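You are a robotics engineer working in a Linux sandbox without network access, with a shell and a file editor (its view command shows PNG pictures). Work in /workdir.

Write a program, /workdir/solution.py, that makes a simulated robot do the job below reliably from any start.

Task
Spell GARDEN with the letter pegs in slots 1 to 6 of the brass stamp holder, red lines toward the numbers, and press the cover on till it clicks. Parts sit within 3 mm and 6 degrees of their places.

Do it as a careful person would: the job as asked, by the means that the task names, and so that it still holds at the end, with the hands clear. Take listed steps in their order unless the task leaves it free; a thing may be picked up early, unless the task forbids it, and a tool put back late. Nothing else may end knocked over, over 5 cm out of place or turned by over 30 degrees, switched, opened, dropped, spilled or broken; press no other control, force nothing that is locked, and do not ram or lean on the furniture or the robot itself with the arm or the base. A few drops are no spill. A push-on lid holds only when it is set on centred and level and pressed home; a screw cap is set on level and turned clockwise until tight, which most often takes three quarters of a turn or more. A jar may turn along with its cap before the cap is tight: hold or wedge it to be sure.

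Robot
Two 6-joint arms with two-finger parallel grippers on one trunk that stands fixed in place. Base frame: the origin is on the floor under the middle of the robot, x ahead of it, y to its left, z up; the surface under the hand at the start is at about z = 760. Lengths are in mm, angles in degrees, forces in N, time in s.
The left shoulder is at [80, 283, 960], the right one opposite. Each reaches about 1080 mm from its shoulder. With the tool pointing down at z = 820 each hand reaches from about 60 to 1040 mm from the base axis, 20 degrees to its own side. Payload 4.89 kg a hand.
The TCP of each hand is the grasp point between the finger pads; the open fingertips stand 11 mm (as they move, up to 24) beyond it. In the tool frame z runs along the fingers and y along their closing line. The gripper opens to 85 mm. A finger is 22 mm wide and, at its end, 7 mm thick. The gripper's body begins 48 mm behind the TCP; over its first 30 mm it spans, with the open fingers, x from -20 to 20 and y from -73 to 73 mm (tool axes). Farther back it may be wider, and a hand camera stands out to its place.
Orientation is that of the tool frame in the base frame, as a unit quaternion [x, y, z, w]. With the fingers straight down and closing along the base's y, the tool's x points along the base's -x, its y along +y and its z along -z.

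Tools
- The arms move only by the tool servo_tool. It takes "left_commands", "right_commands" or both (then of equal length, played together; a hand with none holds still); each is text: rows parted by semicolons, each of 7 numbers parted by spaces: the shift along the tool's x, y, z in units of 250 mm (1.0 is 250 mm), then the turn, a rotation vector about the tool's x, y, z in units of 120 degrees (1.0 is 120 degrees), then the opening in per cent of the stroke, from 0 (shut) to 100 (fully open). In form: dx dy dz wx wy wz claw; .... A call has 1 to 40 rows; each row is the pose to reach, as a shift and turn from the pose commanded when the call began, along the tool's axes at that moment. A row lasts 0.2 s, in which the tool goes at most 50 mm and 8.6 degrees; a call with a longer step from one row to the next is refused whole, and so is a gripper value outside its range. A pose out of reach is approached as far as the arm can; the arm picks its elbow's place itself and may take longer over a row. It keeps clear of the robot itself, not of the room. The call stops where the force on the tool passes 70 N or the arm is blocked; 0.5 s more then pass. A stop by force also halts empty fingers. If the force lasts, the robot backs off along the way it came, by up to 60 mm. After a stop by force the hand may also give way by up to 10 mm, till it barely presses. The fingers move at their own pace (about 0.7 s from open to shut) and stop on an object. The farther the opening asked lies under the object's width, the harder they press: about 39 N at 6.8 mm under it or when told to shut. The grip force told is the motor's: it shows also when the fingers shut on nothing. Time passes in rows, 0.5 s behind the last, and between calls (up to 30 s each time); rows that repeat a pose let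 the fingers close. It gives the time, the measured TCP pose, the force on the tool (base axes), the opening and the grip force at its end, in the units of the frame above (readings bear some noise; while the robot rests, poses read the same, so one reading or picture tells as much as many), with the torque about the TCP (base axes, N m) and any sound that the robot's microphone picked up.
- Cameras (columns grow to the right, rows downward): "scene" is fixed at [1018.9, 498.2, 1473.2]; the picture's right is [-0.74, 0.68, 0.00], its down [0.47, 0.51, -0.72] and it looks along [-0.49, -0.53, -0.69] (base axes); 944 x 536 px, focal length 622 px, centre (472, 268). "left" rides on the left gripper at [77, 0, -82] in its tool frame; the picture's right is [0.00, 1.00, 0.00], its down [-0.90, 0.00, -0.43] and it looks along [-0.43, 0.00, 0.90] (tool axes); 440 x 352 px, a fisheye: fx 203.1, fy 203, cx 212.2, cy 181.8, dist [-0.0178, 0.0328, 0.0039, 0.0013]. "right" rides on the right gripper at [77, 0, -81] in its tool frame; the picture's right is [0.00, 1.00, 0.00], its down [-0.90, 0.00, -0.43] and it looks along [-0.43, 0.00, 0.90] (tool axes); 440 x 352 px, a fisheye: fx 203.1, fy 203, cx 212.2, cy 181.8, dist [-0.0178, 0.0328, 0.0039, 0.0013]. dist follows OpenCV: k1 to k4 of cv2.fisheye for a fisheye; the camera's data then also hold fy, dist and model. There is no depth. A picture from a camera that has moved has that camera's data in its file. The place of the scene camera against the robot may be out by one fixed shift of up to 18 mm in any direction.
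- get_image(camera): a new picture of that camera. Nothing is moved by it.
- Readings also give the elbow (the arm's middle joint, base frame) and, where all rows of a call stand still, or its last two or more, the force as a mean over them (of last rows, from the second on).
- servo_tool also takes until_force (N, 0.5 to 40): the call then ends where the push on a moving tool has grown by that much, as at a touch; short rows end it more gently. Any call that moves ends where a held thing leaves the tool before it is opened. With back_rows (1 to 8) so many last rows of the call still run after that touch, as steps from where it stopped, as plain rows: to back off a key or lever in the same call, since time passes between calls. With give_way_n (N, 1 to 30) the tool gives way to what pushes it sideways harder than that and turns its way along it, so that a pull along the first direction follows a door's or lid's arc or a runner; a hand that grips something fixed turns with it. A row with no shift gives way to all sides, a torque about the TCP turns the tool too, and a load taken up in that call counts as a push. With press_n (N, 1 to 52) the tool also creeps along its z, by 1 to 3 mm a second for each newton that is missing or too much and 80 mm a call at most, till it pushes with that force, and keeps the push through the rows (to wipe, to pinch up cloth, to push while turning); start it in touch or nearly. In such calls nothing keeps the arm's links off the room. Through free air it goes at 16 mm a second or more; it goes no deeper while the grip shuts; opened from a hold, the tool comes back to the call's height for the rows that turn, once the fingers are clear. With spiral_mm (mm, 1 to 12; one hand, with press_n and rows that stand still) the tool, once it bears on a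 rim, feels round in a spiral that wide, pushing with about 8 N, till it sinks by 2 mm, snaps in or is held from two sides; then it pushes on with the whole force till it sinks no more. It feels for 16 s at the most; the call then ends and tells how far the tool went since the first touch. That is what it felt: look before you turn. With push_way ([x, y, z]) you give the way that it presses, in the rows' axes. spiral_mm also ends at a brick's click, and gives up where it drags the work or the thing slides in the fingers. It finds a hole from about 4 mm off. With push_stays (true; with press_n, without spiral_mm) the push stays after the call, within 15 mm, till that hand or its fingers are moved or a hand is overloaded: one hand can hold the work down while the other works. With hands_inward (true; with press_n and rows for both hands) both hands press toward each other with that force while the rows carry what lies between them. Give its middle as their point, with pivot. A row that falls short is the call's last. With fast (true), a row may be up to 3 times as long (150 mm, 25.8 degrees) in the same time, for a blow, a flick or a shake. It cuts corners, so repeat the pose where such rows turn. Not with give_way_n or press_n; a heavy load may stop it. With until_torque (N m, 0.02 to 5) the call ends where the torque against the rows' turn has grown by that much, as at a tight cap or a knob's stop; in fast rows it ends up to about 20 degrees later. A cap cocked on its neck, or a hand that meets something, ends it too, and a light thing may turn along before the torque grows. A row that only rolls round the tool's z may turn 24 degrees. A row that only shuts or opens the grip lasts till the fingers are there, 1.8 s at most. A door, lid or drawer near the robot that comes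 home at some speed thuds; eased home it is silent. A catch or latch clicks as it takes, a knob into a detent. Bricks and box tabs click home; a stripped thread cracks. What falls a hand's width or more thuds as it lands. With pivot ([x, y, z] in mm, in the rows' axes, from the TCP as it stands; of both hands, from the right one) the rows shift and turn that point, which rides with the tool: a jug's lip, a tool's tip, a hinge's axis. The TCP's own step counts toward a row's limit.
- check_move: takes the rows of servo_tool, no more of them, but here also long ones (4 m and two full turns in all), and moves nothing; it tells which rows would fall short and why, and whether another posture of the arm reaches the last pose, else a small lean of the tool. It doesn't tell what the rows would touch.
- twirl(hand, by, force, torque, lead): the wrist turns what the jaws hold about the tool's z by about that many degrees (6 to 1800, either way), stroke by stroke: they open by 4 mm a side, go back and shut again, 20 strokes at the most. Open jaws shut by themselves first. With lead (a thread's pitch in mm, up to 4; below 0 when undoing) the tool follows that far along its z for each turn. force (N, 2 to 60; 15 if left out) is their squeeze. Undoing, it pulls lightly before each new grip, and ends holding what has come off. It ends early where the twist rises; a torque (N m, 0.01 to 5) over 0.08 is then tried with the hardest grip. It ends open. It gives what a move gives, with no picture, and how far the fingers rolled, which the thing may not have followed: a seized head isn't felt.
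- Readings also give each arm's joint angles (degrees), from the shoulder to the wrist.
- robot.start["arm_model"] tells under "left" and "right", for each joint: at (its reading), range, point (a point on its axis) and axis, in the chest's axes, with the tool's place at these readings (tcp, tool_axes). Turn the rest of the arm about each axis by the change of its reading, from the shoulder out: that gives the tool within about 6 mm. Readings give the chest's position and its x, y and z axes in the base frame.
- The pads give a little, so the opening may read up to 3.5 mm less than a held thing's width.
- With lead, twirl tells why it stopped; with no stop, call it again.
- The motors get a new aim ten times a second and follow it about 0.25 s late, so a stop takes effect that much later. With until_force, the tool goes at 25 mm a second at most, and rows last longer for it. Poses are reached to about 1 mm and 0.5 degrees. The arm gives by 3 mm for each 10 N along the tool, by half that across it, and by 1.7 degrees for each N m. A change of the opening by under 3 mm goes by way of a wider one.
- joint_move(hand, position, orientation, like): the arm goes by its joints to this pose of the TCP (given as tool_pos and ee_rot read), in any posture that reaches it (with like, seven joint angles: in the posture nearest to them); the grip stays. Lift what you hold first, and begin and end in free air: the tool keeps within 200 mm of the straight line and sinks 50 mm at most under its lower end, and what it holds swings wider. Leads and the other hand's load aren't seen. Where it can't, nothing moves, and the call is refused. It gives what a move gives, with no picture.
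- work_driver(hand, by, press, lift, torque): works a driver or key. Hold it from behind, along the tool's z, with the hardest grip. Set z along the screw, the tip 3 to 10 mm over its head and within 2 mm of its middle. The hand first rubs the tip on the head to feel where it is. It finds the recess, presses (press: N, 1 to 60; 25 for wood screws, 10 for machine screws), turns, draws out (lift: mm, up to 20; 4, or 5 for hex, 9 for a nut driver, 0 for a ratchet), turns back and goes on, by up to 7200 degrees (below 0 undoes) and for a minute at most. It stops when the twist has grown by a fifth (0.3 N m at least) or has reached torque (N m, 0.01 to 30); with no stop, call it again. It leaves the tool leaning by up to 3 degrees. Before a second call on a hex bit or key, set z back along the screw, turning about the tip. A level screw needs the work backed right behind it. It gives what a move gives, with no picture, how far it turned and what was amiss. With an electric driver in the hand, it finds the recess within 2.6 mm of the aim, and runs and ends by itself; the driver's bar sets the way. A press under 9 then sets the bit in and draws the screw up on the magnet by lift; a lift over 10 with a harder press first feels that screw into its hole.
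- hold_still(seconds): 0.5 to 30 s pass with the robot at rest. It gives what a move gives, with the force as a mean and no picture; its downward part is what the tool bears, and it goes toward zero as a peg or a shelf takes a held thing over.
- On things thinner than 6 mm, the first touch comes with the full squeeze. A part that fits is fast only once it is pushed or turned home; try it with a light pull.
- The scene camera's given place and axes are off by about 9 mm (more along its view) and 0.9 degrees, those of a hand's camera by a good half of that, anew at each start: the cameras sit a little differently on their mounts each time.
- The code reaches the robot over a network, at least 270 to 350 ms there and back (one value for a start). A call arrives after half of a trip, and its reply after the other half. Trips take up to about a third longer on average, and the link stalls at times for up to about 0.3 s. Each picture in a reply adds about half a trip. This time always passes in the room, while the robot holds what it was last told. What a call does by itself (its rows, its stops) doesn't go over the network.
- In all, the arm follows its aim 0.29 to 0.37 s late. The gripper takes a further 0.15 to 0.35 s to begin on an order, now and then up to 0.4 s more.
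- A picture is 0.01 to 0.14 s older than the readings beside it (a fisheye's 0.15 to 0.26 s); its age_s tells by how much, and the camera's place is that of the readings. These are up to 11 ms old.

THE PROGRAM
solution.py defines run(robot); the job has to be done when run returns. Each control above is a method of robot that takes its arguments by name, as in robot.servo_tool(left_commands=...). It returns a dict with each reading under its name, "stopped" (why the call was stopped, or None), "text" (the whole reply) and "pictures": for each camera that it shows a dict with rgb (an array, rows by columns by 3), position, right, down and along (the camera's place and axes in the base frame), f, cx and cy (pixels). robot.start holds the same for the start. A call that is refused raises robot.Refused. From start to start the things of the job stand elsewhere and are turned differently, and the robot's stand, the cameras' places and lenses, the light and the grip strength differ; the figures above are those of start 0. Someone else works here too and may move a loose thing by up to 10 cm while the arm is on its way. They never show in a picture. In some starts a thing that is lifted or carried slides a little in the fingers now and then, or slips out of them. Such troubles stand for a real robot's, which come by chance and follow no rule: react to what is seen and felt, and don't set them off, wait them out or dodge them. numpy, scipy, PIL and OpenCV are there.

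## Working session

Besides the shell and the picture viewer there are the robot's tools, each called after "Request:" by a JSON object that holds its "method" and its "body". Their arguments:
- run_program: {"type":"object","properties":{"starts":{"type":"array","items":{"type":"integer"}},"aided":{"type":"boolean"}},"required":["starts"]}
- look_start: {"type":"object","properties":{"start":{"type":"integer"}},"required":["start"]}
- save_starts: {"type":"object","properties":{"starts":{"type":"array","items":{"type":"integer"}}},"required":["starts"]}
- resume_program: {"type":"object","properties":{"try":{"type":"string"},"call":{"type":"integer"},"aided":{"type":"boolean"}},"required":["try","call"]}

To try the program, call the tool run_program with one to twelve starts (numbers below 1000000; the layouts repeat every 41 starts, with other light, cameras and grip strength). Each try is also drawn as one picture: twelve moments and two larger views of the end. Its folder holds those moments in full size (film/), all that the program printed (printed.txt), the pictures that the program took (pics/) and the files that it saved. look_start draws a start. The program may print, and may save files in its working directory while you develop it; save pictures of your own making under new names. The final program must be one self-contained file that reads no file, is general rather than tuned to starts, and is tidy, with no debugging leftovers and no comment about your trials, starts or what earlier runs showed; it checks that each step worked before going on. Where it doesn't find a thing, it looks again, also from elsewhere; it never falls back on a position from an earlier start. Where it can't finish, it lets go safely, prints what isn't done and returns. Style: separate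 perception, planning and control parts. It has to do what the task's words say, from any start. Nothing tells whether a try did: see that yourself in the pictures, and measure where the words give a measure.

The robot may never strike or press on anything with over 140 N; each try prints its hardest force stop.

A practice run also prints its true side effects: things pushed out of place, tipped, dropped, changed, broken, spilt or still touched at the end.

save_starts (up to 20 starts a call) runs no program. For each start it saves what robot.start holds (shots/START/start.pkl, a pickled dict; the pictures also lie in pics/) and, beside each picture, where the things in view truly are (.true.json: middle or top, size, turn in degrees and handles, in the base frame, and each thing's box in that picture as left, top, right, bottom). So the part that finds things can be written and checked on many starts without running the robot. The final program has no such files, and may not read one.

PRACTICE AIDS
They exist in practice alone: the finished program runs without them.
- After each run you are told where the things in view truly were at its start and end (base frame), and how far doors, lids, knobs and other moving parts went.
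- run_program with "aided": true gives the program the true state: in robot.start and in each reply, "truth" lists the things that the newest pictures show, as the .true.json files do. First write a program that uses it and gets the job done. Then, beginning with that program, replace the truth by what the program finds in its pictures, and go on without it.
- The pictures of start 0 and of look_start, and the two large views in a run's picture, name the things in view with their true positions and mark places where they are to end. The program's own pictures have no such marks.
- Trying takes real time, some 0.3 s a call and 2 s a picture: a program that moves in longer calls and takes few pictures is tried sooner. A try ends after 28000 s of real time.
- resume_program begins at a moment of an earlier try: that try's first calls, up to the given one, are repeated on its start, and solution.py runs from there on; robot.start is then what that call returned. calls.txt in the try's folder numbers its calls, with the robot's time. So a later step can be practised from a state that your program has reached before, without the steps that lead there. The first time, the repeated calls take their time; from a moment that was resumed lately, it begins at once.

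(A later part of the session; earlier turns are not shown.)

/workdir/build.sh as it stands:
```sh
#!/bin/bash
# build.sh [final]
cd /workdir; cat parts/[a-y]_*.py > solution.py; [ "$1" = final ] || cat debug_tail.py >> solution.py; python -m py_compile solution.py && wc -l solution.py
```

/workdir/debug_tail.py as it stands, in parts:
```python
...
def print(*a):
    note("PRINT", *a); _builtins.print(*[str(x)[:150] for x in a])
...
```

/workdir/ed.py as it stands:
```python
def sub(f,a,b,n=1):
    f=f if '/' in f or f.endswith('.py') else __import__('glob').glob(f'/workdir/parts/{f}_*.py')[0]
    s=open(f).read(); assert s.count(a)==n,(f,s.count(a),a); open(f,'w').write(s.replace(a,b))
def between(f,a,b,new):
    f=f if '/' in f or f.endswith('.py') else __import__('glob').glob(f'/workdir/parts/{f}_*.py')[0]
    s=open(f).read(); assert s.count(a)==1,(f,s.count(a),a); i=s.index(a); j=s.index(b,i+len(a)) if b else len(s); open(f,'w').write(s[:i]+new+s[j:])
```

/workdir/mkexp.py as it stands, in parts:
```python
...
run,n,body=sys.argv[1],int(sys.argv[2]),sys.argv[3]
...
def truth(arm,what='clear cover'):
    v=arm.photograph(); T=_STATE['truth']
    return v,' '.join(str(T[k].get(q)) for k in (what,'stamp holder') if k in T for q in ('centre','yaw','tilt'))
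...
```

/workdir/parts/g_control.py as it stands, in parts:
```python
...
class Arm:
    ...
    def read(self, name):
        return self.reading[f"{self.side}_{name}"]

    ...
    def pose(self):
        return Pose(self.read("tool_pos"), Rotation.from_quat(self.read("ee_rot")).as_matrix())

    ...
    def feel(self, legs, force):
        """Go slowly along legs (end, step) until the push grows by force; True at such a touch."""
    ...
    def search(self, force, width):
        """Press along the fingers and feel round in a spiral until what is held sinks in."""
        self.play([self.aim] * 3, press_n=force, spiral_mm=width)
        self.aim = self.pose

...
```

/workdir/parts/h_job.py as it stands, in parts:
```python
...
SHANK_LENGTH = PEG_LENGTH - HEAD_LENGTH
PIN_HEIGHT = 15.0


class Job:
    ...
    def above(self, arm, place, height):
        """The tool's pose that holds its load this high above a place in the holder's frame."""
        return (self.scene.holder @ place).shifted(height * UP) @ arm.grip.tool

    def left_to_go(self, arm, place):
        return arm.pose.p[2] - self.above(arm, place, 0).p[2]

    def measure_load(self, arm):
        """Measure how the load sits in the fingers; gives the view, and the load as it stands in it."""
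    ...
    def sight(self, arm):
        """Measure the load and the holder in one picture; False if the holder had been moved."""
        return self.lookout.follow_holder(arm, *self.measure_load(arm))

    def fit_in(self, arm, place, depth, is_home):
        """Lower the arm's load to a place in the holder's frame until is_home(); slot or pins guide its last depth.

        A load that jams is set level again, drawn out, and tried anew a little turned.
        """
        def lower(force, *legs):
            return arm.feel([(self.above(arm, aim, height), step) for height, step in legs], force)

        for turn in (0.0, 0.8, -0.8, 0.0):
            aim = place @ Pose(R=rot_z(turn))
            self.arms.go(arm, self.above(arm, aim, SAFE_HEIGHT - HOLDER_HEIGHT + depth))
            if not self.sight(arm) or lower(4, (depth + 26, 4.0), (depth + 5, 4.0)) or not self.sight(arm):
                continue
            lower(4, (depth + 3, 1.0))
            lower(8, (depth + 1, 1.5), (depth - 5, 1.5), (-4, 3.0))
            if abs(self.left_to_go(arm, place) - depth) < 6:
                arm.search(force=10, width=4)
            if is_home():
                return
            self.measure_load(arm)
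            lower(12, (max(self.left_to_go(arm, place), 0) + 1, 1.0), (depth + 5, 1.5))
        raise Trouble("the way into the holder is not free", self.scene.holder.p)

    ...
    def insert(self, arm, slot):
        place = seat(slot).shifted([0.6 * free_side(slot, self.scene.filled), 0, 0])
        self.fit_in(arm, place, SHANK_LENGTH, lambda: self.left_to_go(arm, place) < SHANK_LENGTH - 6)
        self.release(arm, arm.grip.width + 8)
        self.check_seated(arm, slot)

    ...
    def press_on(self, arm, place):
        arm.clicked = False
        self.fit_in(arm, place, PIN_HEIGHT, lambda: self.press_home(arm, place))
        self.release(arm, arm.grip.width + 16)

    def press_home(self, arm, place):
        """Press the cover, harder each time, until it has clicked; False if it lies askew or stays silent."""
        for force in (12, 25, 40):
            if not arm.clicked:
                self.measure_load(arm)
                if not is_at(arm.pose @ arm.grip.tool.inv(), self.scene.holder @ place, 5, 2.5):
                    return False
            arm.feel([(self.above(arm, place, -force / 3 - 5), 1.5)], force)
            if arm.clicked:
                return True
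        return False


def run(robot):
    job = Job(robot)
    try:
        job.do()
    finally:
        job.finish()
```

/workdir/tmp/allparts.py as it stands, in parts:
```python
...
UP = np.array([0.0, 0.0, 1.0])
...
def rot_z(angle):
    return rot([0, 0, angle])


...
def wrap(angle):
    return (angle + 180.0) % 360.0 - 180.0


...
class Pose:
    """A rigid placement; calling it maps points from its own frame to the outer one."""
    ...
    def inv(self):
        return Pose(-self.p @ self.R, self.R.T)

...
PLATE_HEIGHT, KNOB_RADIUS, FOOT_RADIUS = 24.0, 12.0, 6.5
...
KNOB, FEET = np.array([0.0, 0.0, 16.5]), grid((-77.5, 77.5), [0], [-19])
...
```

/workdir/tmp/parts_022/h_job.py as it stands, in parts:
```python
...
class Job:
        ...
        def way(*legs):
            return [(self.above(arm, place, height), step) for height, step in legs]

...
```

View /workdir/tmp/a.png

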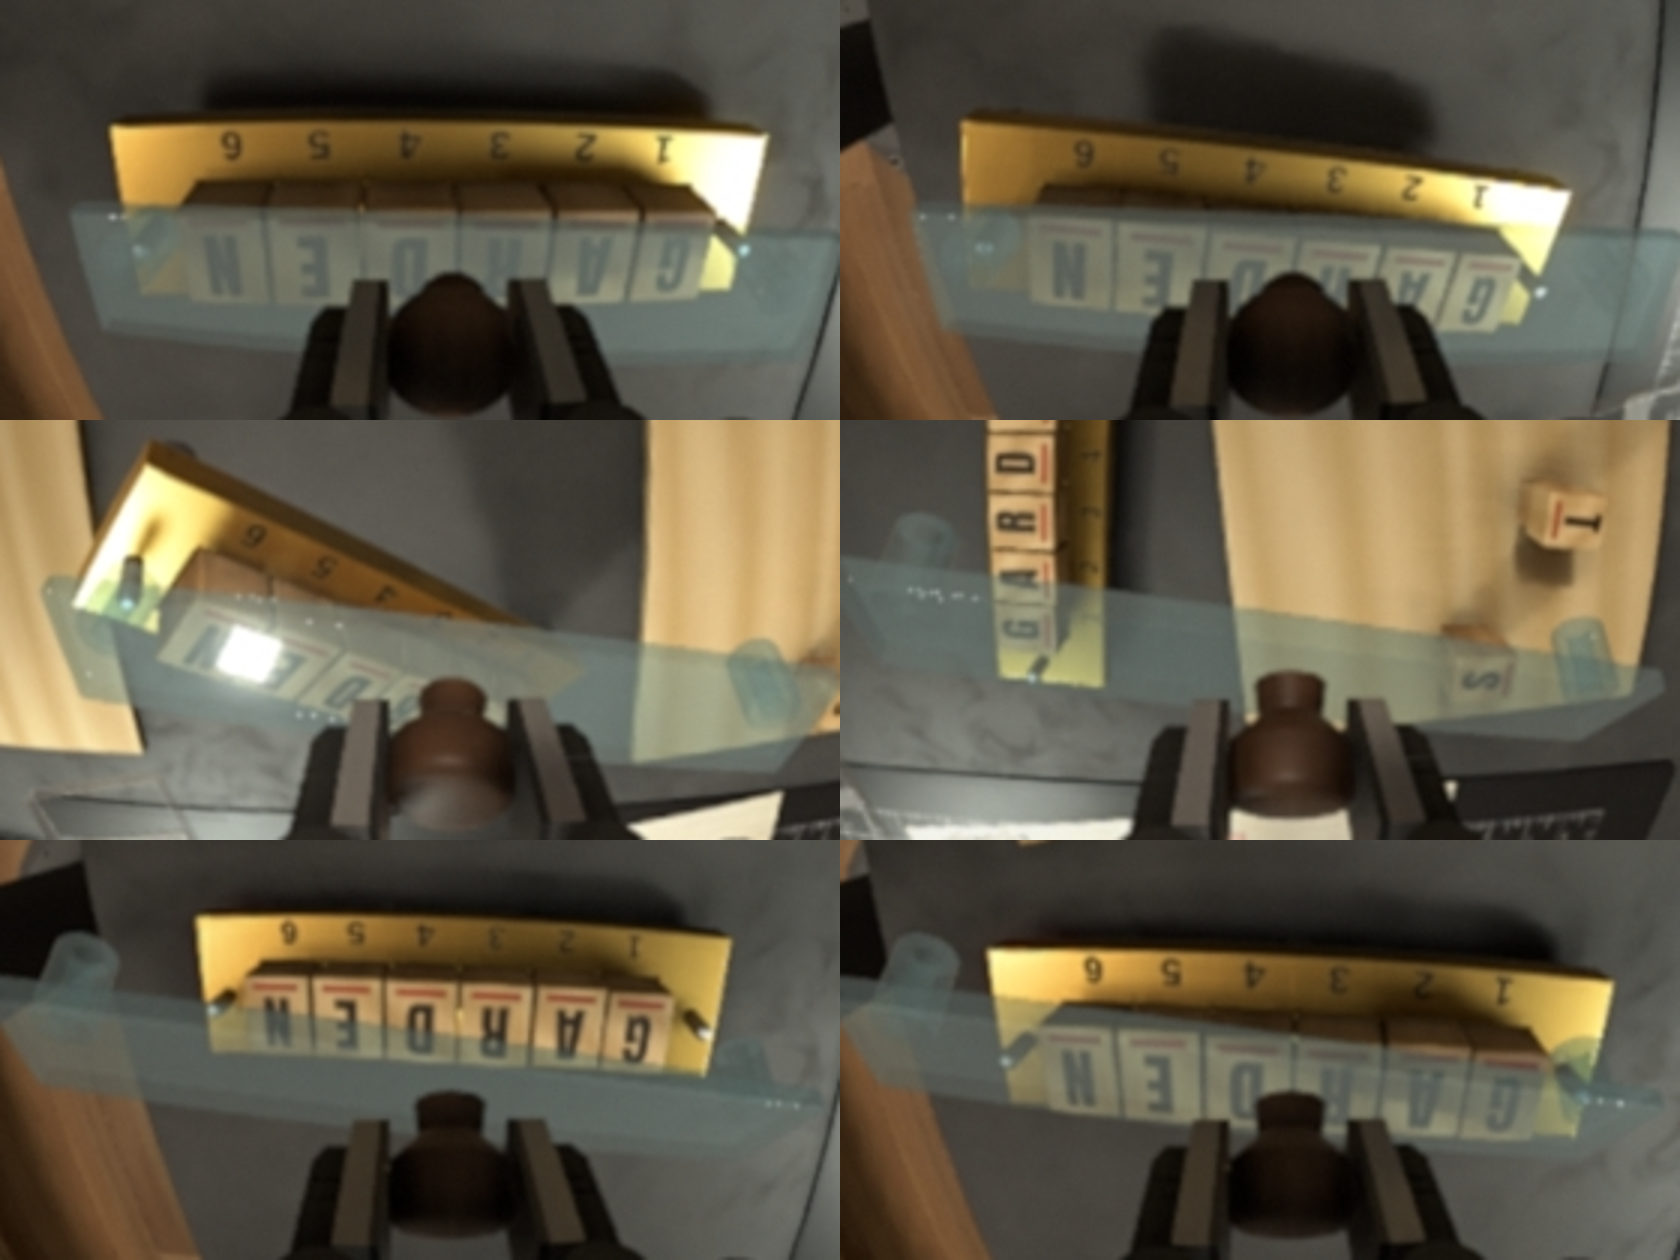

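```bash
cd /workdir && cat tmp/b3.py; for r in 024 025 026; do echo == $r; cat runs/${r}_start74/printed.txt | cut -c1-260; done; grep -h "spiral_mm" runs/01[3-9]*/notes.txt runs/02[0-3]*/notes.txt runs/03[0-3]*/notes.txt -B4 | grep -E "w 2[345]\.[0-9] .*(spiral|until_force': 8)|until_force': 8.*w 2[345]\.|spiral.*w 2[345]\." | cut -c1-270 | tail -60
```

```text
def body(job,arm):
    place=Pose(PLATE_HEIGHT*UP,rot_z(180)); sc=job.scene
    job.sight_cover(arm)
    def feet():
        c=(sc.holder@place).inv()@arm.pose@arm.grip.tool.inv()
        return (c(FEET)-FEET)[:,:2].ravel(),c.p[2]
    offs=[(0,0,0),(1.5,0,0),(0,-1.5,0),(0,0,1),(-1,1,-1),(0,2.5,0),(-2,-1,.5),(0,0,-1.5),(1,1,1.5),(0,0,0)]
    for x,y,t in offs:
        pl=place@Pose([x,y,0],rot_z(t)); way=lambda *legs:[(job.above(arm,pl,h),s) for h,s in legs]
        hit=arm.feel(way((PIN_HEIGHT+2,1.5),(PIN_HEIGHT-4,0.6),(6,1.5)),force=3); out=['%.1f'%feet()[1]]
        centre=arm.aim
        for r in (0.8,1.5,2.2,3.0):
            if feet()[1]<7.5: break
            c=centre.at_height(arm.aim.p[2])
            arm.play([c.shifted(rot_z(a)@[r,0,0]) for a in range(0,361,30)]+[c],press_n=FORCE)
            arm.aim=arm.pose
            v,tt=truth(arm); out.append('%.1f/%s/%s'%(feet()[1],_STATE['truth']['clear cover']['tilt'],arm.read('contact_force')[2]))
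        print((x,y,t),' '.join(out),_STATE['truth']['stamp holder']['centre'],arm.sounds)
        if arm.sounds: break
        job.sight_cover(arm)
        up=arm.feel([(job.above(arm,place,PIN_HEIGHT+4),1.5)],force=6)
        g=arm.grip.tool; job.sight_cover(arm); T=_STATE['truth']
        print('    up',up,'%.1f'%feet()[1],'regrip %.1f %.1f'%g.apart(arm.grip.tool),'tilt',T['clear cover']['tilt'],T['stamp holder']['centre'])
        if up: break
FORCE=4
== 024
start [652.4  85.9 844.5] [654.0, 84.0, 814.0] 148.0 4 [653.0, 79.0, 777.0] -33.0 0
[652.4  85.8 845.8] [-0.9, -0.5, -3.4] [-0.08, -0.15, -0.03] [654.0, 84.0, 816.0] 148.0 5 [653.0, 79.0, 778.0] -33.0 0 [-0.07  0.04  1.  ]
[652.7  85.8 848.9] [0.7, 0.3, -5.1] [-0.12, -0.24, 0.02] [654.0, 84.0, 818.0] 148.0 5 [653.0, 79.0, 779.0] -33.0 1 [-0.08  0.05  1.  ]
[653.2  85.5 851.8] [0.9, -0.1, -4.7] [-0.13, -0.26, 0.01] [654.0, 84.0, 821.0] 148.0 5 [653.0, 79.0, 780.0] -33.0 2 [-0.07  0.05  1.  ]
[653.3  85.6 854.4] [0.2, 0.6, -4.6] [-0.15, -0.21, 0.02] [655.0, 84.0, 825.0] 148.0 5 [653.0, 79.0, 781.0] -33.0 3 [-0.07  0.05  1.  ]
[653.5  85.2 857.7] [0.1, -0.7, -5.5] [-0.14, -0.22, -0.01] [655.0, 84.0, 828.0] 148.0 5 [653.0, 79.0, 782.0] -33.0 3 [-0.07  0.05  1.  ]
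[653.2  85.3 861.4] [1.3, -0.7, -5.0] [-0.23, -0.3, 0.0] [655.0, 84.0, 831.0] 148.0 6 [653.0, 79.0, 783.0] -33.0 4 [-0.08  0.05  1.  ]
[652.8  85.  864. ] [1.8, -0.8, -5.3] [-0.16, -0.3, 0.02] [654.0, 83.0, 834.0] 148.0 6 [653.0, 79.0, 784.0] -33.0 4 [-0.09  0.05  0.99]
== 025
 0.0  0.0  0.0 in  h 6.8 [ 0.   0.5  0.  -0.1] [-1.6, -1.0, 0.0] up False 19.1 regrip 1.0 0.6 tilt 0 [653.0, 79.0, 777.0] 4.7s
 0.0  0.0  0.0 HIT h 14.9 [-0.4  0.6 -0.4 -0.1] [-0.4, 0.1, -0.1] up False 18.3 regrip 0.2 0.2 tilt 0 [653.0, 79.0, 777.0] 3.5s
 0.0  0.0  0.0 HIT h 14.4 [-0.4  0.6 -0.4  0.8] [-0.2, -0.8, -0.1] up False 19.3 regrip 0.1 0.1 tilt 1 [653.0, 79.0, 777.0] 3.4s
-1.0  0.0  0.0 HIT h 14.9 [-1.3  0.2 -1.3  0.8] [-0.2, -0.5, 1.0] up False 19.3 regrip 0.2 0.2 tilt 1 [653.0, 79.0, 777.0] 3.3s
 1.0  0.0  0.0 HIT h 15.1 [ 0.9 -0.5  0.9 -0.3] [-1.1, 0.7, -0.4] up False 18.9 regrip 0.1 0.1 tilt 1 [653.0, 79.0, 777.0] 3.3s
-2.0  0.0  0.0 HIT h 14.9 [-2.2 -0.6 -2.2 -0.2] [-0.3, -0.2, -0.5] up False 18.4 regrip 0.1 0.0 tilt 0 [653.0, 79.0, 777.0] 3.3s
 2.0  0.0  0.0 HIT h 14.8 [ 1.8 -0.7  1.8 -0.4] [-0.5, 0.3, 0.9] up False 19.1 regrip 0.3 0.1 tilt 0 [653.0, 79.0, 777.0] 3.8s
-3.0  0.0  0.0 HIT h 15.1 [-2.7 -0.3 -2.7 -1.1] [-0.3, 0.8, -0.8] up False 18.8 regrip 0.2 0.2 tilt 0 [653.0, 79.0, 777.0] 3.7s
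 3.0  0.0  0.0 HIT h 14.5 [ 2.6  0.1  2.6 -0.1] [-0.6, 1.1, 0.4] up False 19.5 regrip 0.1 0.1 tilt 0 [653.0, 79.0, 777.0] 4.4s
 0.0 -1.0  0.0 HIT h 14.6 [-0.3 -1.  -0.3 -0.9] [0.5, 0.0, 0.4] up False 18.5 regrip 0.2 0.1 tilt 0 [653.0, 79.0, 777.0] 3.7s
 0.0  1.0  0.0 HIT h 14.4 [-0.3  0.9 -0.3  1. ] [-0.8, 0.6, -1.1] up False 19.2 regrip 0.3 0.2 tilt 1 [653.0, 79.0, 777.0] 3.6s
 0.0 -2.0  0.0 HIT h 15.0 [-0.2 -2.5 -0.2 -2.6] [0.5, -0.2, 1.3] up False 18.5 regrip 0.3 0.2 tilt 1 [653.0, 79.0, 777.0] 3.5s
 0.0  2.0  0.0 HIT h 14.0 [0.2 1.9 0.2 2.1] [0.2, -0.9, -1.0] up False 18.7 regrip 0.2 0.1 tilt 1 [653.0, 79.0, 777.0] 4.2s
 0.0 -3.0  0.0 HIT h 15.1 [-0.2 -2.5 -0.2 -3. ] [0.1, 1.0, 0.7] up False 18.7 regrip 0.1 0.0 tilt 0 [653.0, 79.0, 777.0] 3.6s
 0.0  3.0  0.0 HIT h 14.1 [0.5 3.1 0.5 2.8] [0.6, 0.4, 1.4] up False 18.5 regrip 0.1 0.2 tilt 1 [653.0, 79.0, 777.0] 4.1s
 0.0  0.0 -0.6 HIT h 13.6 [-0.2  1.7 -0.2 -0.1] [0.3, -0.1, -0.2] up False 19.8 regrip 0.3 0.3 tilt 1 [653.0, 79.0, 777.0] 3.9s
 0.0  0.0  0.6 HIT h 14.6 [-0.8 -0.7 -0.9  0.7] [0.1, 0.3, 0.4] up False 18.9 regrip 0.4 0.2 tilt 0 [653.0, 79.0, 777.0] 3.1s
 0.0  0.0 -1.2 HIT h 14.1 [-0.5  2.2 -0.6 -1.3] [0.3, 0.0, 0.5] up False 19.5 regrip 0.1 0.1 tilt 0 [653.0, 79.0, 777.0] 3.7s
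 0.0  0.0  1.2 HIT h 14.8 [ 0.2 -1.6  0.1  1.6] [0.4, 0.3, 0.9] up False 19.4 regrip 0.3 0.3 tilt 0 [653.0, 79.0, 777.0] 3.5s
 0.0  0.0 -2.0 HIT h 13.8 [-0.1  1.9 -0.2 -3.4] [0.1, 0.6, 0.4] up False 19.5 regrip 0.1 0.2 tilt 0 [653.0, 79.0, 777.0] 3.7s
 0.0  0.0  2.0 HIT h 14.9 [ 0.3 -2.6  0.2  3. ] [-0.9, -0.5, 0.9] up False 18.3 regrip 0.3 0.1 tilt 0 [653.0, 79.0, 777.0] 3.5s
 0.0 -1.0  0.7 HIT h 14.8 [-0.4 -2.8 -0.4 -0. ] [0.4, 0.9, 0.6] up False 17.8 regrip 0.3 0.4 tilt 0 [653.0, 79.0, 777.0] 3.6s
 0.0 -1.0 -0.7 HIT h 14.8 [-0.4 -0.2 -0.5 -2.5] [-0.7, -0.6, 0.7] up False 19.5 regrip 0.9 1.1 tilt 0 [653.0, 79.0, 777.0] 3.6s
 0.0  1.0 -0.7 HIT h 14.8 [0.1 1.9 0.  0.1] [0.6, -0.1, 0.4] up False 19.2 regrip 1.3 0.6 tilt 0 [653.0, 79.0, 777.0] 3.5s
 0.0  1.0  0.7 HIT h 14.6 [-0.6 -0.1 -0.6  1.7] [0.3, 0.1, 0.1] up False 18.4 regrip 0.5 0.3 tilt 0 [653.0, 79.0, 777.0] 3.5s
 0.0  0.0  0.0 HIT h 14.7 [-0.5 -0.8 -0.5 -0.9] [-0.3, -0.1, 0.7] up False 18.0 regrip 0.0 0.1 tilt 0 [653.0, 79.0, 777.0] 3.7s
 0.0  0.0  0.0 HIT h 13.2 [ 0.1  0.7  0.1 -0.5] [-0.1, -0.1, -0.9] up False 20.3 regrip 0.7 0.5 tilt 1 [653.0, 79.0, 777.0] 3.8s
== 026
(0, 0, 0) 14.8 14.1/0/4.2 13.5/1/2.3 8.4/1/-1.5 0.9/1/0.2 [654.0, 79.0, 777.0] []
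    up False 18.3 regrip 1.1 0.8 tilt 1 [654.0, 79.0, 777.0]
(1.5, 0, 0) 14.3 11.8/2/4.4 5.4/2/-0.1 [654.0, 79.0, 777.0] []
    up False 18.2 regrip 0.4 1.3 tilt 1 [654.0, 79.0, 777.0]
(0, -1.5, 0) 14.5 14.4/2/5.1 14.0/2/2.7 10.9/3/-0.4 3.3/4/2.0 [654.0, 79.0, 777.0] []
    up False 18.5 regrip 0.4 0.0 tilt 4 [654.0, 79.0, 777.0]
(0, 0, 1) 14.2 12.3/4/2.8 11.5/5/2.8 3.6/3/0.0 [653.0, 79.0, 777.0] []
    up False 18.7 regrip 1.7 1.4 tilt 2 [653.0, 79.0, 777.0]
(-1, 1, -1) 15.4 14.5/2/4.3 14.5/3/2.3 13.8/1/3.4 13.7/1/1.6 [654.0, 79.0, 777.0] []
    up False 17.7 regrip 0.4 0.3 tilt 1 [654.0, 79.0, 777.0]
(0, 2.5, 0) 14.2 7.1/2/-0.9 [654.0, 79.0, 777.0] []
    up False 19.5 regrip 1.1 1.0 tilt 2 [654.0, 79.0, 777.0]
(-2, -1, 0.5) 15.1 14.8/2/3.6 14.6/2/4.6 14.3/1/3.9 14.5/0/2.6 [654.0, 79.0, 777.0] []
    up False 17.5 regrip 1.1 1.0 tilt 0 [654.0, 79.0, 777.0]
(0, 0, -1.5) 14.0 13.8/0/4.4 13.2/1/3.4 7.9/1/0.7 -0.3/1/2.6 [654.0, 80.0, 778.0] ['heard: snap']
 213.3       . left 13 {'until_force': 8} [630.8  22.7 827.5] err [-0.65  0.06 22.44] F [-0.4, 0.3, 1.9] M [0.06, 0.02, -0.02] w 25.9 26.9 ['stopped in row 9 (left hand): the force on the tool changed by as much as was asked; the commanded pose now li']
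 220.1       . left 3 {'press_n': 10, 'spiral_mm': 4} [630.9  21.8 809.3] err [ -0.55  -0.84 -18.2 ] F [0.3, 0.3, 1.2] M [-0.03, -0.04, -0.01] w 25.9 26.7 ['the left tool went since the first touch: [0.2, -0.7, -17.8]', 'stopped in row 3 (left hand): it sank and bears a
 167.8       . right 13 {'until_force': 8} [599.8 -34.2 826.1] err [-0.37  0.22 18.18] F [0.3, 0.6, -0.1] M [0.0, -0.02, 0.01] w 25.6 27.8 ['stopped in row 10 (right hand): the force on the tool changed by as much as was asked; the commanded pose now ']
 170.9       . right 3 {'press_n': 10, 'spiral_mm': 4} [599.5 -33.4 812. ] err [ -0.67   1.02 -14.1 ] F [0.3, -0.8, 1.0] M [0.0, -0.01, 0.02] w 25.6 28.1 ['the right tool went since the first touch: [0.0, 0.2, -13.8]', 'stopped in row 3 (right hand): it sank and bears a
 396.8       . right 14 {'until_force': 8} [624.9 -52.9 848.9] err [ 2.22  0.48 18.57] F [0.3, 0.5, 0.0] M [0.0, -0.05, -0.01] w 23.6 27.9 ['stopped in row 10 (right hand): the force on the tool changed by as much as was asked; the commanded pose now ']
 405.1       . right 3 {'press_n': 10, 'spiral_mm': 4} [623.7 -50.3 833.3] err [  1.02   3.08 -15.6 ] F [-0.3, 0.5, 1.0] M [0.03, -0.06, 0.03] w 23.6 27.6 ['the right tool went since the first touch: [-1.3, 2.7, -15.8]', 'heard: snap', 'stopped in row 3 (right hand): it
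 366.7       . right 14 {'until_force': 8} [628.1  -1.7 846.5] err [-0.52  1.24 19.03] F [-0.3, 0.2, 0.1] M [0.01, -0.02, 0.02] w 24.2 37.4 ['stopped in row 10 (right hand): the force on the tool changed by as much as was asked; the commanded pose now ']
 373.9       . right 3 {'press_n': 10, 'spiral_mm': 4} [626.    0.5 830.7] err [ -2.62   3.44 -15.8 ] F [-0.7, -0.1, 0.4] M [-0.04, -0.01, -0.02] w 24.2 38.0 ['the right tool went since the first touch: [-1.7, 1.8, -14.7]', 'stopped in row 3 (right hand): it sank and be
 462.8       . right 13 {'until_force': 8} [629.3   2.1 849.5] err [ 0.79 -0.02 18.81] F [0.6, 0.2, 1.5] M [-0.02, -0.12, 0.02] w 23.7 37.4 ['stopped in row 10 (right hand): the force on the tool changed by as much as was asked; the commanded pose now ']
 470.4       . right 3 {'press_n': 10, 'spiral_mm': 4} [627.8   3.8 834.1] err [ -0.71   1.68 -15.4 ] F [1.7, -0.4, 1.7] M [-0.13, 0.2, 0.01] w 23.7 37.9 ['the right tool went since the first touch: [-1.6, 1.9, -15.4]', 'heard: snap', 'stopped in row 3 (right hand): it 
 652.6       . right 14 {'until_force': 8} [625.3  -0.  850.5] err [-0.13 -0.29 18.97] F [0.5, 1.1, 1.2] M [0.05, 0.07, -0.01] w 24.0 33.3 ['stopped in row 10 (right hand): the force on the tool changed by as much as was asked; the commanded pose now ']
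 659.6       . right 3 {'press_n': 10, 'spiral_mm': 4} [624.8   4.7 835.3] err [ -0.63   4.41 -15.2 ] F [-0.5, 0.8, 1.5] M [-0.08, -0.09, -0.02] w 24.0 32.9 ['the right tool went since the first touch: [-0.6, 4.7, -15.0]', 'heard: snap', 'stopped in row 3 (right hand): 
 711.5       . right 12 {'until_force': 8} [581.  -18.1 848.7] err [-0.29 -0.63 17.82] F [-2.5, -0.1, -0.2] M [-0.04, 0.14, -0.08] w 23.9 31.6 ['stopped in row 9 (right hand): the force on the tool changed by as much as was asked; the commanded pose now l']
 714.8       . right 3 {'press_n': 10, 'spiral_mm': 4} [580.4 -17.1 834.8] err [ -0.89   0.37 -13.9 ] F [-1.4, -0.6, 1.1] M [-0.02, 0.01, -0.01] w 23.9 31.8 ['the right tool went since the first touch: [-0.6, 0.7, -0.8]', 'heard: snap', 'stopped in row 3 (right hand): i
 422.3       . right 3 {'press_n': 10, 'spiral_mm': 4} [683.6 -71.8 809.2] err [ -1.37  -3.99 -13.8 ] F [0.7, 9.8, 8.8] M [0.22, -0.02, -0.14] w 25.8 29.4 ['the right tool went since the first touch: [-1.1, -4.2, -0.2]']
 483.9       . right 12 {'until_force': 8} [625.2 -37.1 850.4] err [-0.58  1.94 18.9 ] F [0.9, -0.3, 0.9] M [0.02, -0.01, 0.01] w 23.8 42.8 ['stopped in row 7 (right hand): the force on the tool changed by as much as was asked; the commanded pose now l']
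 490.1       . right 3 {'press_n': 10, 'spiral_mm': 4} [626.5 -38.4 835.4] err [  0.72   0.64 -15.  ] F [-0.5, 1.0, 0.0] M [0.02, -0.04, -0.03] w 23.8 42.5 ['the right tool went since the first touch: [1.2, -1.3, -15.0]', 'heard: snap', 'stopped in row 3 (right hand): i
 404.1       . right 13 {'until_force': 8} [670.3   0.6 850.1] err [-0.8  -1.59 18.57] F [0.3, 0.2, 0.2] M [-0.09, -0.02, 0.01] w 24.3 40.6 ['stopped in row 9 (right hand): the force on the tool changed by as much as was asked; the commanded pose now l']
 410.0       . right 3 {'press_n': 10, 'spiral_mm': 4} [670.8   2.2 835. ] err [ -0.3    0.01 -15.1 ] F [-0.6, -0.3, 1.0] M [-0.07, 0.05, -0.01] w 24.3 40.8 ['the right tool went since the first touch: [0.1, 1.4, -15.0]', 'heard: snap', 'stopped in row 3 (right hand): i
 516.9       . right 3 {'press_n': 10, 'spiral_mm': 4} [697.7  97.7 834.3] err [ -0.51  -1.45 -15.  ] F [-0.2, 1.4, 1.8] M [-0.11, -0.01, -0.03] w 23.7 42.6 ['the right tool went since the first touch: [-0.8, -2.0, -14.6]', 'heard: snap', 'stopped in row 3 (right hand):
 569.7       . right 11 {'until_force': 8} [655.   84.  849.8] err [-0.36  1.15 17.63] F [-0.7, 1.1, 0.0] M [-0.02, -0.04, 0.04] w 24.1 19.3 ['stopped in row 8 (right hand): the force on the tool changed by as much as was asked; the commanded pose now l']
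 573.3       . right 3 {'press_n': 10, 'spiral_mm': 4} [652.6  85.9 844.3] err [-2.76  3.05 -5.5 ] F [0.2, -0.5, 0.3] M [-0.02, -0.03, -0.01] w 24.1 19.6 ['the right tool went since the first touch: [-2.8, 1.9, -5.7]', 'stopped in row 3 (right hand): it sank and bears a
 629.4       . right 11 {'until_force': 8} [ 640.2 -105.2  848.2] err [-0.71 -0.08 17.43] F [0.7, 0.2, 0.2] M [0.06, 0.02, -0.03] w 23.8 20.7 ['stopped in row 8 (right hand): the force on the tool changed by as much as was asked; the commanded pose now l']
 633.4       . right 3 {'press_n': 10, 'spiral_mm': 4} [ 642.2 -104.8  833. ] err [  1.29   0.32 -15.2 ] F [1.1, 0.0, 1.0] M [-0.03, 0.07, 0.02] w 23.8 21.0 ['the right tool went since the first touch: [1.5, -0.3, -15.0]', 'heard: snap', 'stopped in row 3 (right hand): 
 527.9       . right 11 {'until_force': 8} [693.   54.7 846.9] err [-0.07 -0.16 15.77] F [0.5, -0.9, -1.3] M [-0.03, 0.03, -0.04] w 24.0 28.0 ['stopped in row 9 (right hand): the force on the tool changed by as much as was asked; the commanded pose now l']
 531.5       . right 3 {'press_n': 10, 'spiral_mm': 4} [693.8  55.5 834.4] err [  0.73   0.64 -12.5 ] F [-0.1, -1.1, 0.6] M [0.0, 0.02, 0.03] w 23.5 27.6 ['the right tool went since the first touch: [0.6, 0.4, -1.6]', 'heard: snap', 'stopped in row 3 (right hand): it sa
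 682.4       . right 11 {'until_force': 8} [698.3 101.2 848.7] err [ 0.28  0.19 18.36] F [1.1, 0.4, 0.9] M [0.01, -0.04, 0.04] w 23.7 27.1 ['stopped in row 8 (right hand): the force on the tool changed by as much as was asked; the commanded pose now l']
 686.2       . right 3 {'press_n': 10, 'spiral_mm': 4} [697.9  99.4 833.9] err [ -0.12  -1.61 -14.8 ] F [-1.2, -0.8, 1.4] M [0.09, -0.03, 0.02] w 23.7 26.6 ['the right tool went since the first touch: [-0.3, -1.9, -14.3]', 'heard: snap', 'stopped in row 3 (right hand): 
 530.7       . right 3 {'press_n': 10, 'spiral_mm': 4} [702.6  49.  810.3] err [  0.2  -0.8 -13.1] F [1.8, 2.9, 8.2] M [-0.01, 0.06, 0.04] w 25.7 38.4 ['the right tool went since the first touch: [0.4, -1.2, -0.1]']
 594.9       . right 11 {'until_force': 8} [654.5  82.  849.3] err [-0.27 -0.21 17.75] F [-0.3, 0.0, -0.5] M [-0.02, -0.05, 0.03] w 24.0 37.9 ['stopped in row 7 (right hand): the force on the tool changed by as much as was asked; the commanded pose now l']
 600.3       . right 3 {'press_n': 10, 'spiral_mm': 4} [651.8  84.5 843.8] err [-2.97  2.29 -5.5 ] F [-0.4, 0.4, 1.0] M [-0.03, -0.04, 0.0] w 24.0 37.4 ['the right tool went since the first touch: [-2.9, 2.8, -5.6]', 'stopped in row 3 (right hand): it sank and bears aga
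 614.8       . right 11 {'until_force': 8} [654.9  82.8 848.3] err [-0.23  0.38 16.98] F [-0.1, 0.7, 0.6] M [0.09, -0.02, -0.1] w 24.0 37.9 ['stopped in row 8 (right hand): the force on the tool changed by as much as was asked; the commanded pose now l']
 624.5       . right 3 {'press_n': 10, 'spiral_mm': 4} [654.7  80.3 834. ] err [ -0.43  -2.12 -14.3 ] F [0.7, -0.1, 1.0] M [-0.02, -0.05, -0.03] w 24.0 38.2 ['the right tool went since the first touch: [0.5, -2.8, -12.7]', 'heard: snap', 'stopped in row 3 (right hand): 
 463.1       . right 11 {'until_force': 8} [677.6 106.7 846.5] err [-0.23 -0.17 17.42] F [0.3, -0.3, -1.0] M [0.02, -0.03, 0.0] w 24.0 39.8 ['stopped in row 8 (right hand): the force on the tool changed by as much as was asked; the commanded pose now l']
 472.1       . right 3 {'press_n': 10, 'spiral_mm': 4} [678.6 109.7 840.2] err [ 0.77  2.83 -6.3 ] F [-0.1, 0.3, -0.2] M [0.06, 0.0, 0.06] w 24.3 39.6 ['the right tool went since the first touch: [1.1, 3.0, -5.5]', 'stopped in row 3 (right hand): it sank and bears again
 486.4       . right 11 {'until_force': 8} [677.3 109.  847.6] err [-0.1   0.1  19.53] F [-0.6, 0.1, 1.1] M [0.12, 0.03, 0.04] w 24.3 39.5 ['stopped in row 7 (right hand): the force on the tool changed by as much as was asked; the commanded pose now l']
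 495.9       . right 3 {'press_n': 10, 'spiral_mm': 4} [676.3 109.7 841.7] err [-1.1  0.8 -5.9] F [0.9, -0.2, 0.3] M [0.03, -0.02, 0.02] w 24.3 39.9 ['the right tool went since the first touch: [-1.0, 0.9, -5.5]', 'stopped in row 3 (right hand): it sank and bears again,
 509.5       . right 11 {'until_force': 8} [677.7 110.3 846.5] err [ 0.23 -0.23 18.97] F [0.7, -0.7, -0.7] M [-0.01, 0.01, 0.02] w 24.3 40.5 ['stopped in row 7 (right hand): the force on the tool changed by as much as was asked; the commanded pose now l']
 527.0       . right 3 {'press_n': 10, 'spiral_mm': 4} [680.  106.8 844.8] err [ 2.53 -3.73 -1.7 ] F [0.1, 1.8, 6.9] M [0.62, -0.01, -0.11] w 24.9 40.1 ['the right tool went since the first touch: [2.1, -3.1, -1.4]']
 418.2       . right 11 {'until_force': 8} [634.9  32.7 846.7] err [ 0.31 -0.34 15.63] F [-0.3, -3.7, -1.7] M [-0.02, 0.0, 0.06] w 24.1 34.2 ['stopped in row 9 (right hand): the force on the tool changed by as much as was asked; the commanded pose now l']
 428.6       . right 3 {'press_n': 10, 'spiral_mm': 4} [632.9  35.3 833.5] err [ -1.69   2.26 -13.2 ] F [1.8, 0.5, 0.5] M [-0.04, 0.08, 0.02] w 23.7 34.1 ['the right tool went since the first touch: [-1.8, 2.4, -13.1]', 'heard: snap', 'stopped in row 3 (right hand): it 
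 494.1       . right 11 {'until_force': 8} [623.6 -48.7 844. ] err [-0.14  0.86 16.4 ] F [-3.4, 2.1, -1.1] M [0.05, 0.05, -0.16] w 23.4 39.1 ['stopped in row 8 (right hand): the force on the tool changed by as much as was asked; the commanded pose now l']
 497.3       . right 3 {'press_n': 10, 'spiral_mm': 4} [623.8 -50.2 831.2] err [  0.06  -0.64 -12.8 ] F [-0.1, 0.5, 1.1] M [0.02, -0.03, -0.01] w 23.4 39.0 ['the right tool went since the first touch: [0.1, -1.0, -11.8]', 'heard: snap', 'stopped in row 3 (right hand): i
 485.7       . right 11 {'until_force': 8} [676.1 -46.2 850. ] err [ 0.07  1.9  18.72] F [0.4, 0.0, 0.0] M [0.06, 0.07, -0.06] w 23.9 33.3 ['stopped in row 7 (right hand): the force on the tool changed by as much as was asked; the commanded pose now l']
 491.5       . right 3 {'press_n': 10, 'spiral_mm': 4} [675.2 -49.  835.1] err [ -0.83  -0.9  -14.9 ] F [0.6, 0.4, 1.3] M [-0.05, 0.11, -0.02] w 23.9 33.4 ['the right tool went since the first touch: [-1.1, -2.6, -15.1]', 'heard: snap', 'stopped in row 3 (right hand): i
 529.8       . right 11 {'until_force': 8} [629.2 109.  849.1] err [-0.3   0.68 17.19] F [-0.1, -0.5, -0.4] M [0.01, -0.01, 0.03] w 24.0 40.9 ['stopped in row 8 (right hand): the force on the tool changed by as much as was asked; the commanded pose now l']
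 533.4       . right 3 {'press_n': 10, 'spiral_mm': 4} [629.7 107.9 835.7] err [  0.2   -0.42 -13.4 ] F [-0.8, 0.4, 0.6] M [0.06, 0.02, 0.02] w 24.0 41.0 ['the right tool went since the first touch: [0.5, -0.7, -0.8]', 'heard: snap', 'stopped in row 3 (right hand): it s
```

```bash
cd /workdir && cat > tmp/b7.py <<'E'
def body(job,arm):
    sc=job.scene
    cover=sc.holder.inv()@arm.pose@arm.grip.tool.inv()
    place=Pose(PLATE_HEIGHT*UP,rot_z(180*(abs(cover.yaw)>90)))
    left=lambda:job.left_to_go(arm,place)
    def state():
        truth(arm); T=_STATE['truth']; c,h=T['clear cover'],T['stamp holder']
        return 'h%.1f/t%d/z%d/y%d M%s'%(left(),c['tilt'],c['foot_top_z'][0]-780,wrap(2*(c['yaw']-h['yaw']))/2,np.array(arm.read('moment')))
    for x,y,t in OFFS:
        job.sight(arm); t0=_STATE['t']
        pl=place@Pose([x,y,0],rot_z(t)); way=lambda *legs:[(job.above(arm,pl,h),s) for h,s in legs]
        arm.feel(way((PIN_HEIGHT+3,1.5),(PIN_HEIGHT-4,1.0),(5,1.5)),force=3); out=[state()]
        if left()>7:
            arm.search(FORCE,3); out+=['| spiral',state(),arm.reading['stopped'] and arm.reading['stopped'][22:60]]
        _builtins.print((x,y,t),*out,'%.0fs'%(_STATE['t']-t0),arm.clicked)
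        if arm.clicked: break
        job.measure_load(arm); pl=place
        up=arm.feel(way((max(left(),0)+1,1.0),(PIN_HEIGHT+5,1.5)),force=4)
        _builtins.print('       up',up,state(),_STATE['truth']['stamp holder']['centre'])
        if up: break
FORCE=3
OFFS=[(0,0,2),(0,1,-2),(1,-1,1.5),(-1,0,-1.2),(0,0,1),(1.5,0,0),(0,-1.5,0),(0,0,0)]
E
python mkexp.py 037_start1026 56 tmp/b7.py
```

```text
2075 solution.py
```

Request:
{"method": "resume_program", "body": {"try": "036_start1026", "call": 162, "aided": true}}

```text
start 1026: the program ran to its end; ended at 402 s after 6 calls; force stops 0; side effects: wd cover is still touched; picture: runs/040_start1026/film.png
truly, at the start (base frame, mm): stamp holder middle [626.0, 8.0, 777.0], turned 173.0 degrees; letter g peg middle [587.0, 297.0, 786.0], turned 111.0 degrees; letter a peg middle [548.0, 264.0, 786.0], turned -88.0 degrees; letter r peg middle [537.0, -250.0, 786.0], turned -9.0 degrees; letter d peg middle [551.0, 146.0, 786.0], turned 0.0 degrees; letter e peg middle [677.0, 303.0, 786.0], turned 103.0 degrees; letter n peg middle [725.0, -266.0, 786.0], turned -143.0 degrees; clear cover middle [597.0, -353.0, 789.0], turned 156.0 degrees; letter b peg middle [575.0, -240.0, 786.0], turned 93.0 degrees; second letter board middle [630.0, -240.0, 764.0], turned -90.0 degrees; letter t peg middle [621.0, 234.0, 786.0], turned -1.0 degrees; first letter board middle [628.0, 203.0, 764.0], turned -85.0 degrees; letter s peg middle [686.0, 205.0, 786.0], turned 180.0 degrees; square acrylic block middle [802.0, -172.0, 770.0], turned -77.0 degrees; long lettering stamp middle [802.0, -172.0, 764.0], turned 103.0 degrees; ink pad lid middle [864.0, -278.0, 766.0], turned -4.0 degrees
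truly, at the end (base frame, mm): stamp holder middle [626.0, 9.0, 778.0], turned 173.0 degrees; letter g peg middle [680.0, -1.0, 780.0], turned 173.0 degrees; letter a peg middle [659.0, 2.0, 780.0], turned 174.0 degrees; letter r peg middle [637.0, 4.0, 780.0], turned 173.0 degrees; letter d peg middle [615.0, 7.0, 780.0], turned 173.0 degrees; letter e peg middle [593.0, 9.0, 780.0], turned 174.0 degrees; letter n peg middle [571.0, 12.0, 780.0], turned 173.0 degrees; clear cover middle [626.0, 6.0, 806.0], turned 173.0 degrees; first letter board middle [628.0, 203.0, 764.0], turned -85.0 degrees; letter s peg middle [686.0, 205.0, 786.0], turned 180.0 degrees; letter t peg middle [621.0, 234.0, 786.0], turned -1.0 degrees; pink ledger card middle [866.0, 33.0, 763.0], turned -82.0 degrees; letter b peg middle [575.0, -240.0, 786.0], turned 93.0 degrees; second letter board middle [630.0, -240.0, 764.0], turned -90.0 degrees; square acrylic block middle [802.0, -172.0, 770.0], turned -77.0 degrees; long lettering stamp middle [802.0, -172.0, 764.0], turned 103.0 degrees
truly, parts that move: heat tool switch slides from 0 (shut) to 12 (open) mm: 0 at the start, 0 to 0 on the way, 0 at the end
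(0, 0, 2) h14.7/t2/z14/y2 M[ 0.01  0.04 -0.02] | spiral h0.7/t2/z0/y0 M[0.12 0.01 0.04] t hand): it sank and bears again, or i 11s True
```

```bash
cd /workdir && sed -i 's/^FORCE=3/FORCE=2/; s/^OFFS=.*/OFFS=[(0,1,-2),(1,-1,1.5),(-1,0,-1.2),(0,0,2.5),(1.5,0,0),(0,-1.5,0),(0,0,1),(0,0,0)]/' tmp/b7.py && python mkexp.py 037_start1026 56 tmp/b7.py
```

```text
2075 solution.py
```

Request:
{"method": "resume_program", "body": {"try": "036_start1026", "call": 162, "aided": true}}

```text
start 1026: the program ran to its end; ended at 405 s after 6 calls; force stops 0; side effects: wd cover is still touched; picture: runs/041_start1026/film.png
truly, at the start (base frame, mm): stamp holder middle [626.0, 8.0, 777.0], turned 173.0 degrees; letter g peg middle [587.0, 297.0, 786.0], turned 111.0 degrees; letter a peg middle [548.0, 264.0, 786.0], turned -88.0 degrees; letter r peg middle [537.0, -250.0, 786.0], turned -9.0 degrees; letter d peg middle [551.0, 146.0, 786.0], turned 0.0 degrees; letter e peg middle [677.0, 303.0, 786.0], turned 103.0 degrees; letter n peg middle [725.0, -266.0, 786.0], turned -143.0 degrees; clear cover middle [597.0, -353.0, 789.0], turned 156.0 degrees; letter b peg middle [575.0, -240.0, 786.0], turned 93.0 degrees; second letter board middle [630.0, -240.0, 764.0], turned -90.0 degrees; letter t peg middle [621.0, 234.0, 786.0], turned -1.0 degrees; first letter board middle [628.0, 203.0, 764.0], turned -85.0 degrees; letter s peg middle [686.0, 205.0, 786.0], turned 180.0 degrees; square acrylic block middle [802.0, -172.0, 770.0], turned -77.0 degrees; long lettering stamp middle [802.0, -172.0, 764.0], turned 103.0 degrees; ink pad lid middle [864.0, -278.0, 766.0], turned -4.0 degrees
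truly, at the end (base frame, mm): stamp holder middle [626.0, 8.0, 778.0], turned 173.0 degrees; letter g peg middle [680.0, -1.0, 779.0], turned 173.0 degrees; letter a peg middle [658.0, 1.0, 779.0], turned 173.0 degrees; letter r peg middle [637.0, 4.0, 779.0], turned 173.0 degrees; letter d peg middle [615.0, 6.0, 779.0], turned 173.0 degrees; letter e peg middle [593.0, 9.0, 779.0], turned 174.0 degrees; letter n peg middle [571.0, 12.0, 779.0], turned 173.0 degrees; clear cover middle [626.0, 5.0, 805.0], turned 173.0 degrees; first letter board middle [628.0, 203.0, 764.0], turned -85.0 degrees; letter s peg middle [686.0, 205.0, 786.0], turned 180.0 degrees; letter t peg middle [621.0, 234.0, 786.0], turned -1.0 degrees; pink ledger card middle [866.0, 33.0, 763.0], turned -82.0 degrees; second letter board middle [630.0, -240.0, 764.0], turned -90.0 degrees; square acrylic block middle [802.0, -172.0, 770.0], turned -77.0 degrees; long lettering stamp middle [802.0, -172.0, 764.0], turned 103.0 degrees; scrap paper sheet middle [906.0, 72.0, 763.0], its own corners [[772.0, 219.0, 763.0], [815.0, -104.0, 763.0], [1039.0, -74.0, 763.0], [996.0, 249.0, 763.0]], 100% lying open
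(0, 1, -2) h14.4/t2/z13/y-2 M[ 0.02 -0.07  0.  ] | spiral h0.1/t1/z0/y0 M[-0.03  0.06  0.  ] t hand): it sank and bears again, or i 14s True
```

```bash
cd /workdir && python - <<'E'
from ed import *
sub('h','def fit_in(self, arm, place, depth, is_home):','def fit_in(self, arm, place, depth, push, is_home):')
sub('h','lower(8, (depth + 1, 1.5), (depth - 5, 1.5), (-4, 3.0))','lower(push, (depth + 1, 1.5), (depth - 5, 1.5), (-4, 3.0))')
sub('h','arm.search(force=10, width=4)','arm.search(push, width=4)')
sub('h','self.fit_in(arm, place, SHANK_LENGTH, lambda','self.fit_in(arm, place, SHANK_LENGTH, PEG_PUSH, lambda')
sub('h','self.fit_in(arm, place, PIN_HEIGHT, lambda','self.fit_in(arm, place, PIN_HEIGHT, COVER_PUSH, lambda')
sub('h','''PIN_HEIGHT = 15.0
''','''PIN_HEIGHT = 15.0
PEG_PUSH, COVER_PUSH = 9.0, 3.0  # under more, a cover with only one foot on its pin tilts and wedges
''')
between('h','    def press_home(','def run(robot)','''    def press_home(self, arm, place):
        """Press the cover, harder each time, until it has clicked; False if a foot is off its pin or no click comes."""
        for force in (12, 25, 40):
            if not arm.clicked:
                self.measure_load(arm)
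                cover = self.scene.holder.inv() @ arm.pose @ arm.grip.tool.inv()
                if (cover(FEET) - place(FEET))[:, 2].max() > PIN_HEIGHT - 4:
                    return False
            arm.feel([(self.above(arm, place, -force / 3 - 5), 1.5)], force)
            if arm.clicked:
                return True
        return False


''')
E
cat > tmp/b8.py <<'E'
def body(job,arm):
    sc=job.scene
    cover=sc.holder.inv()@arm.pose@arm.grip.tool.inv()
    place=Pose(PLATE_HEIGHT*UP,rot_z(180*(abs(cover.yaw)>90)))
    left=lambda:job.left_to_go(arm,place)
    def state():
        truth(arm); T=_STATE['truth']; c,h=T['clear cover'],T['stamp holder']
        return 'h%.1f/t%d/z%d/y%d F%s M%s holder %s t%d'%(left(),c['tilt'],c['foot_top_z'][0]-780,wrap(2*(c['yaw']-h['yaw']))/2,np.array(arm.read('contact_force')),np.array(arm.read('moment')),h['centre'],h['tilt'])
    way=lambda *legs:[(job.above(arm,place,h),s) for h,s in legs]
    job.sight(arm); _builtins.print(state())
    for i in range(3):
        job.measure_load(arm)
        up=arm.feel(way((max(left(),0)+1,1.0),(PIN_HEIGHT+5,1.5)),force=3.5); _builtins.print('up',up,state())
        if not up: break
        arm.search(3,4); _builtins.print('spiral',state(),arm.clicked,arm.reading['stopped'])
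        if arm.clicked: break
E
python mkexp.py 037_start1026 56 tmp/b8.py
```

```text
2077 solution.py
```

Request:
{"method": "resume_program", "body": {"try": "036_start1026", "call": 165, "aided": true}}

```text
start 1026: the program ran to its end; ended at 426 s after 13 calls; force stops 0; side effects: wd cover is still touched; picture: runs/042_start1026/film.png
truly, at the start (base frame, mm): stamp holder middle [626.0, 8.0, 777.0], turned 173.0 degrees; letter g peg middle [587.0, 297.0, 786.0], turned 111.0 degrees; letter a peg middle [548.0, 264.0, 786.0], turned -88.0 degrees; letter r peg middle [537.0, -250.0, 786.0], turned -9.0 degrees; letter d peg middle [551.0, 146.0, 786.0], turned 0.0 degrees; letter e peg middle [677.0, 303.0, 786.0], turned 103.0 degrees; letter n peg middle [725.0, -266.0, 786.0], turned -143.0 degrees; clear cover middle [597.0, -353.0, 789.0], turned 156.0 degrees; letter b peg middle [575.0, -240.0, 786.0], turned 93.0 degrees; second letter board middle [630.0, -240.0, 764.0], turned -90.0 degrees; letter t peg middle [621.0, 234.0, 786.0], turned -1.0 degrees; first letter board middle [628.0, 203.0, 764.0], turned -85.0 degrees; letter s peg middle [686.0, 205.0, 786.0], turned 180.0 degrees; square acrylic block middle [802.0, -172.0, 770.0], turned -77.0 degrees; long lettering stamp middle [802.0, -172.0, 764.0], turned 103.0 degrees; ink pad lid middle [864.0, -278.0, 766.0], turned -4.0 degrees
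truly, at the end (base frame, mm): stamp holder middle [628.0, 6.0, 777.0], turned 174.0 degrees; letter g peg middle [682.0, -3.0, 779.0], turned 174.0 degrees; letter a peg middle [660.0, -1.0, 779.0], turned 174.0 degrees; letter r peg middle [638.0, 2.0, 779.0], turned 174.0 degrees; letter d peg middle [616.0, 4.0, 779.0], turned 174.0 degrees; letter e peg middle [594.0, 6.0, 779.0], turned 175.0 degrees; letter n peg middle [572.0, 8.0, 779.0], turned 174.0 degrees; clear cover middle [627.0, 3.0, 805.0], turned 174.0 degrees; first letter board middle [628.0, 203.0, 764.0], turned -85.0 degrees; letter s peg middle [686.0, 205.0, 786.0], turned 180.0 degrees; letter t peg middle [621.0, 234.0, 786.0], turned -1.0 degrees; pink ledger card middle [866.0, 33.0, 763.0], turned -82.0 degrees; second letter board middle [630.0, -240.0, 764.0], turned -90.0 degrees; square acrylic block middle [802.0, -172.0, 770.0], turned -77.0 degrees; long lettering stamp middle [802.0, -172.0, 764.0], turned 103.0 degrees; scrap paper sheet middle [906.0, 72.0, 763.0], its own corners [[772.0, 219.0, 763.0], [815.0, -104.0, 763.0], [1039.0, -74.0, 763.0], [996.0, 249.0, 763.0]], 100% lying open
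h8.6/t5/z1/y1 F[-0.4  0.3  0.1] M[-0.04 -0.01  0.02] holder [628.0, 7.0, 777.0] t0
up True h8.8/t5/z1/y1 F[-0.4 -0.3 -1.2] M[-0.04  0.04 -0.04] holder [628.0, 7.0, 777.0] t0
spiral h1.5/t1/z0/y0 F[ 1.4 -0.7  0.5] M[-0.05  0.04 -0.04] holder [629.0, 6.0, 777.0] t0 False stopped in row 3 (right hand): it sank and bears again, or is held from two sides; the commanded pose is now the measured one
up True h4.6/t0/z4/y0 F[ 1.2 -0.3 -0.6] M[ 0.02 -0.01  0.03] holder [628.0, 6.0, 777.0] t0
spiral h0.1/t0/z0/y0 F[1.1 0.5 0.2] M[ 0.03 -0.06  0.08] holder [628.0, 6.0, 777.0] t0 True stopped in row 3 (right hand): it sank and bears again, or is held from two sides; the commanded pose is now the measured one
```

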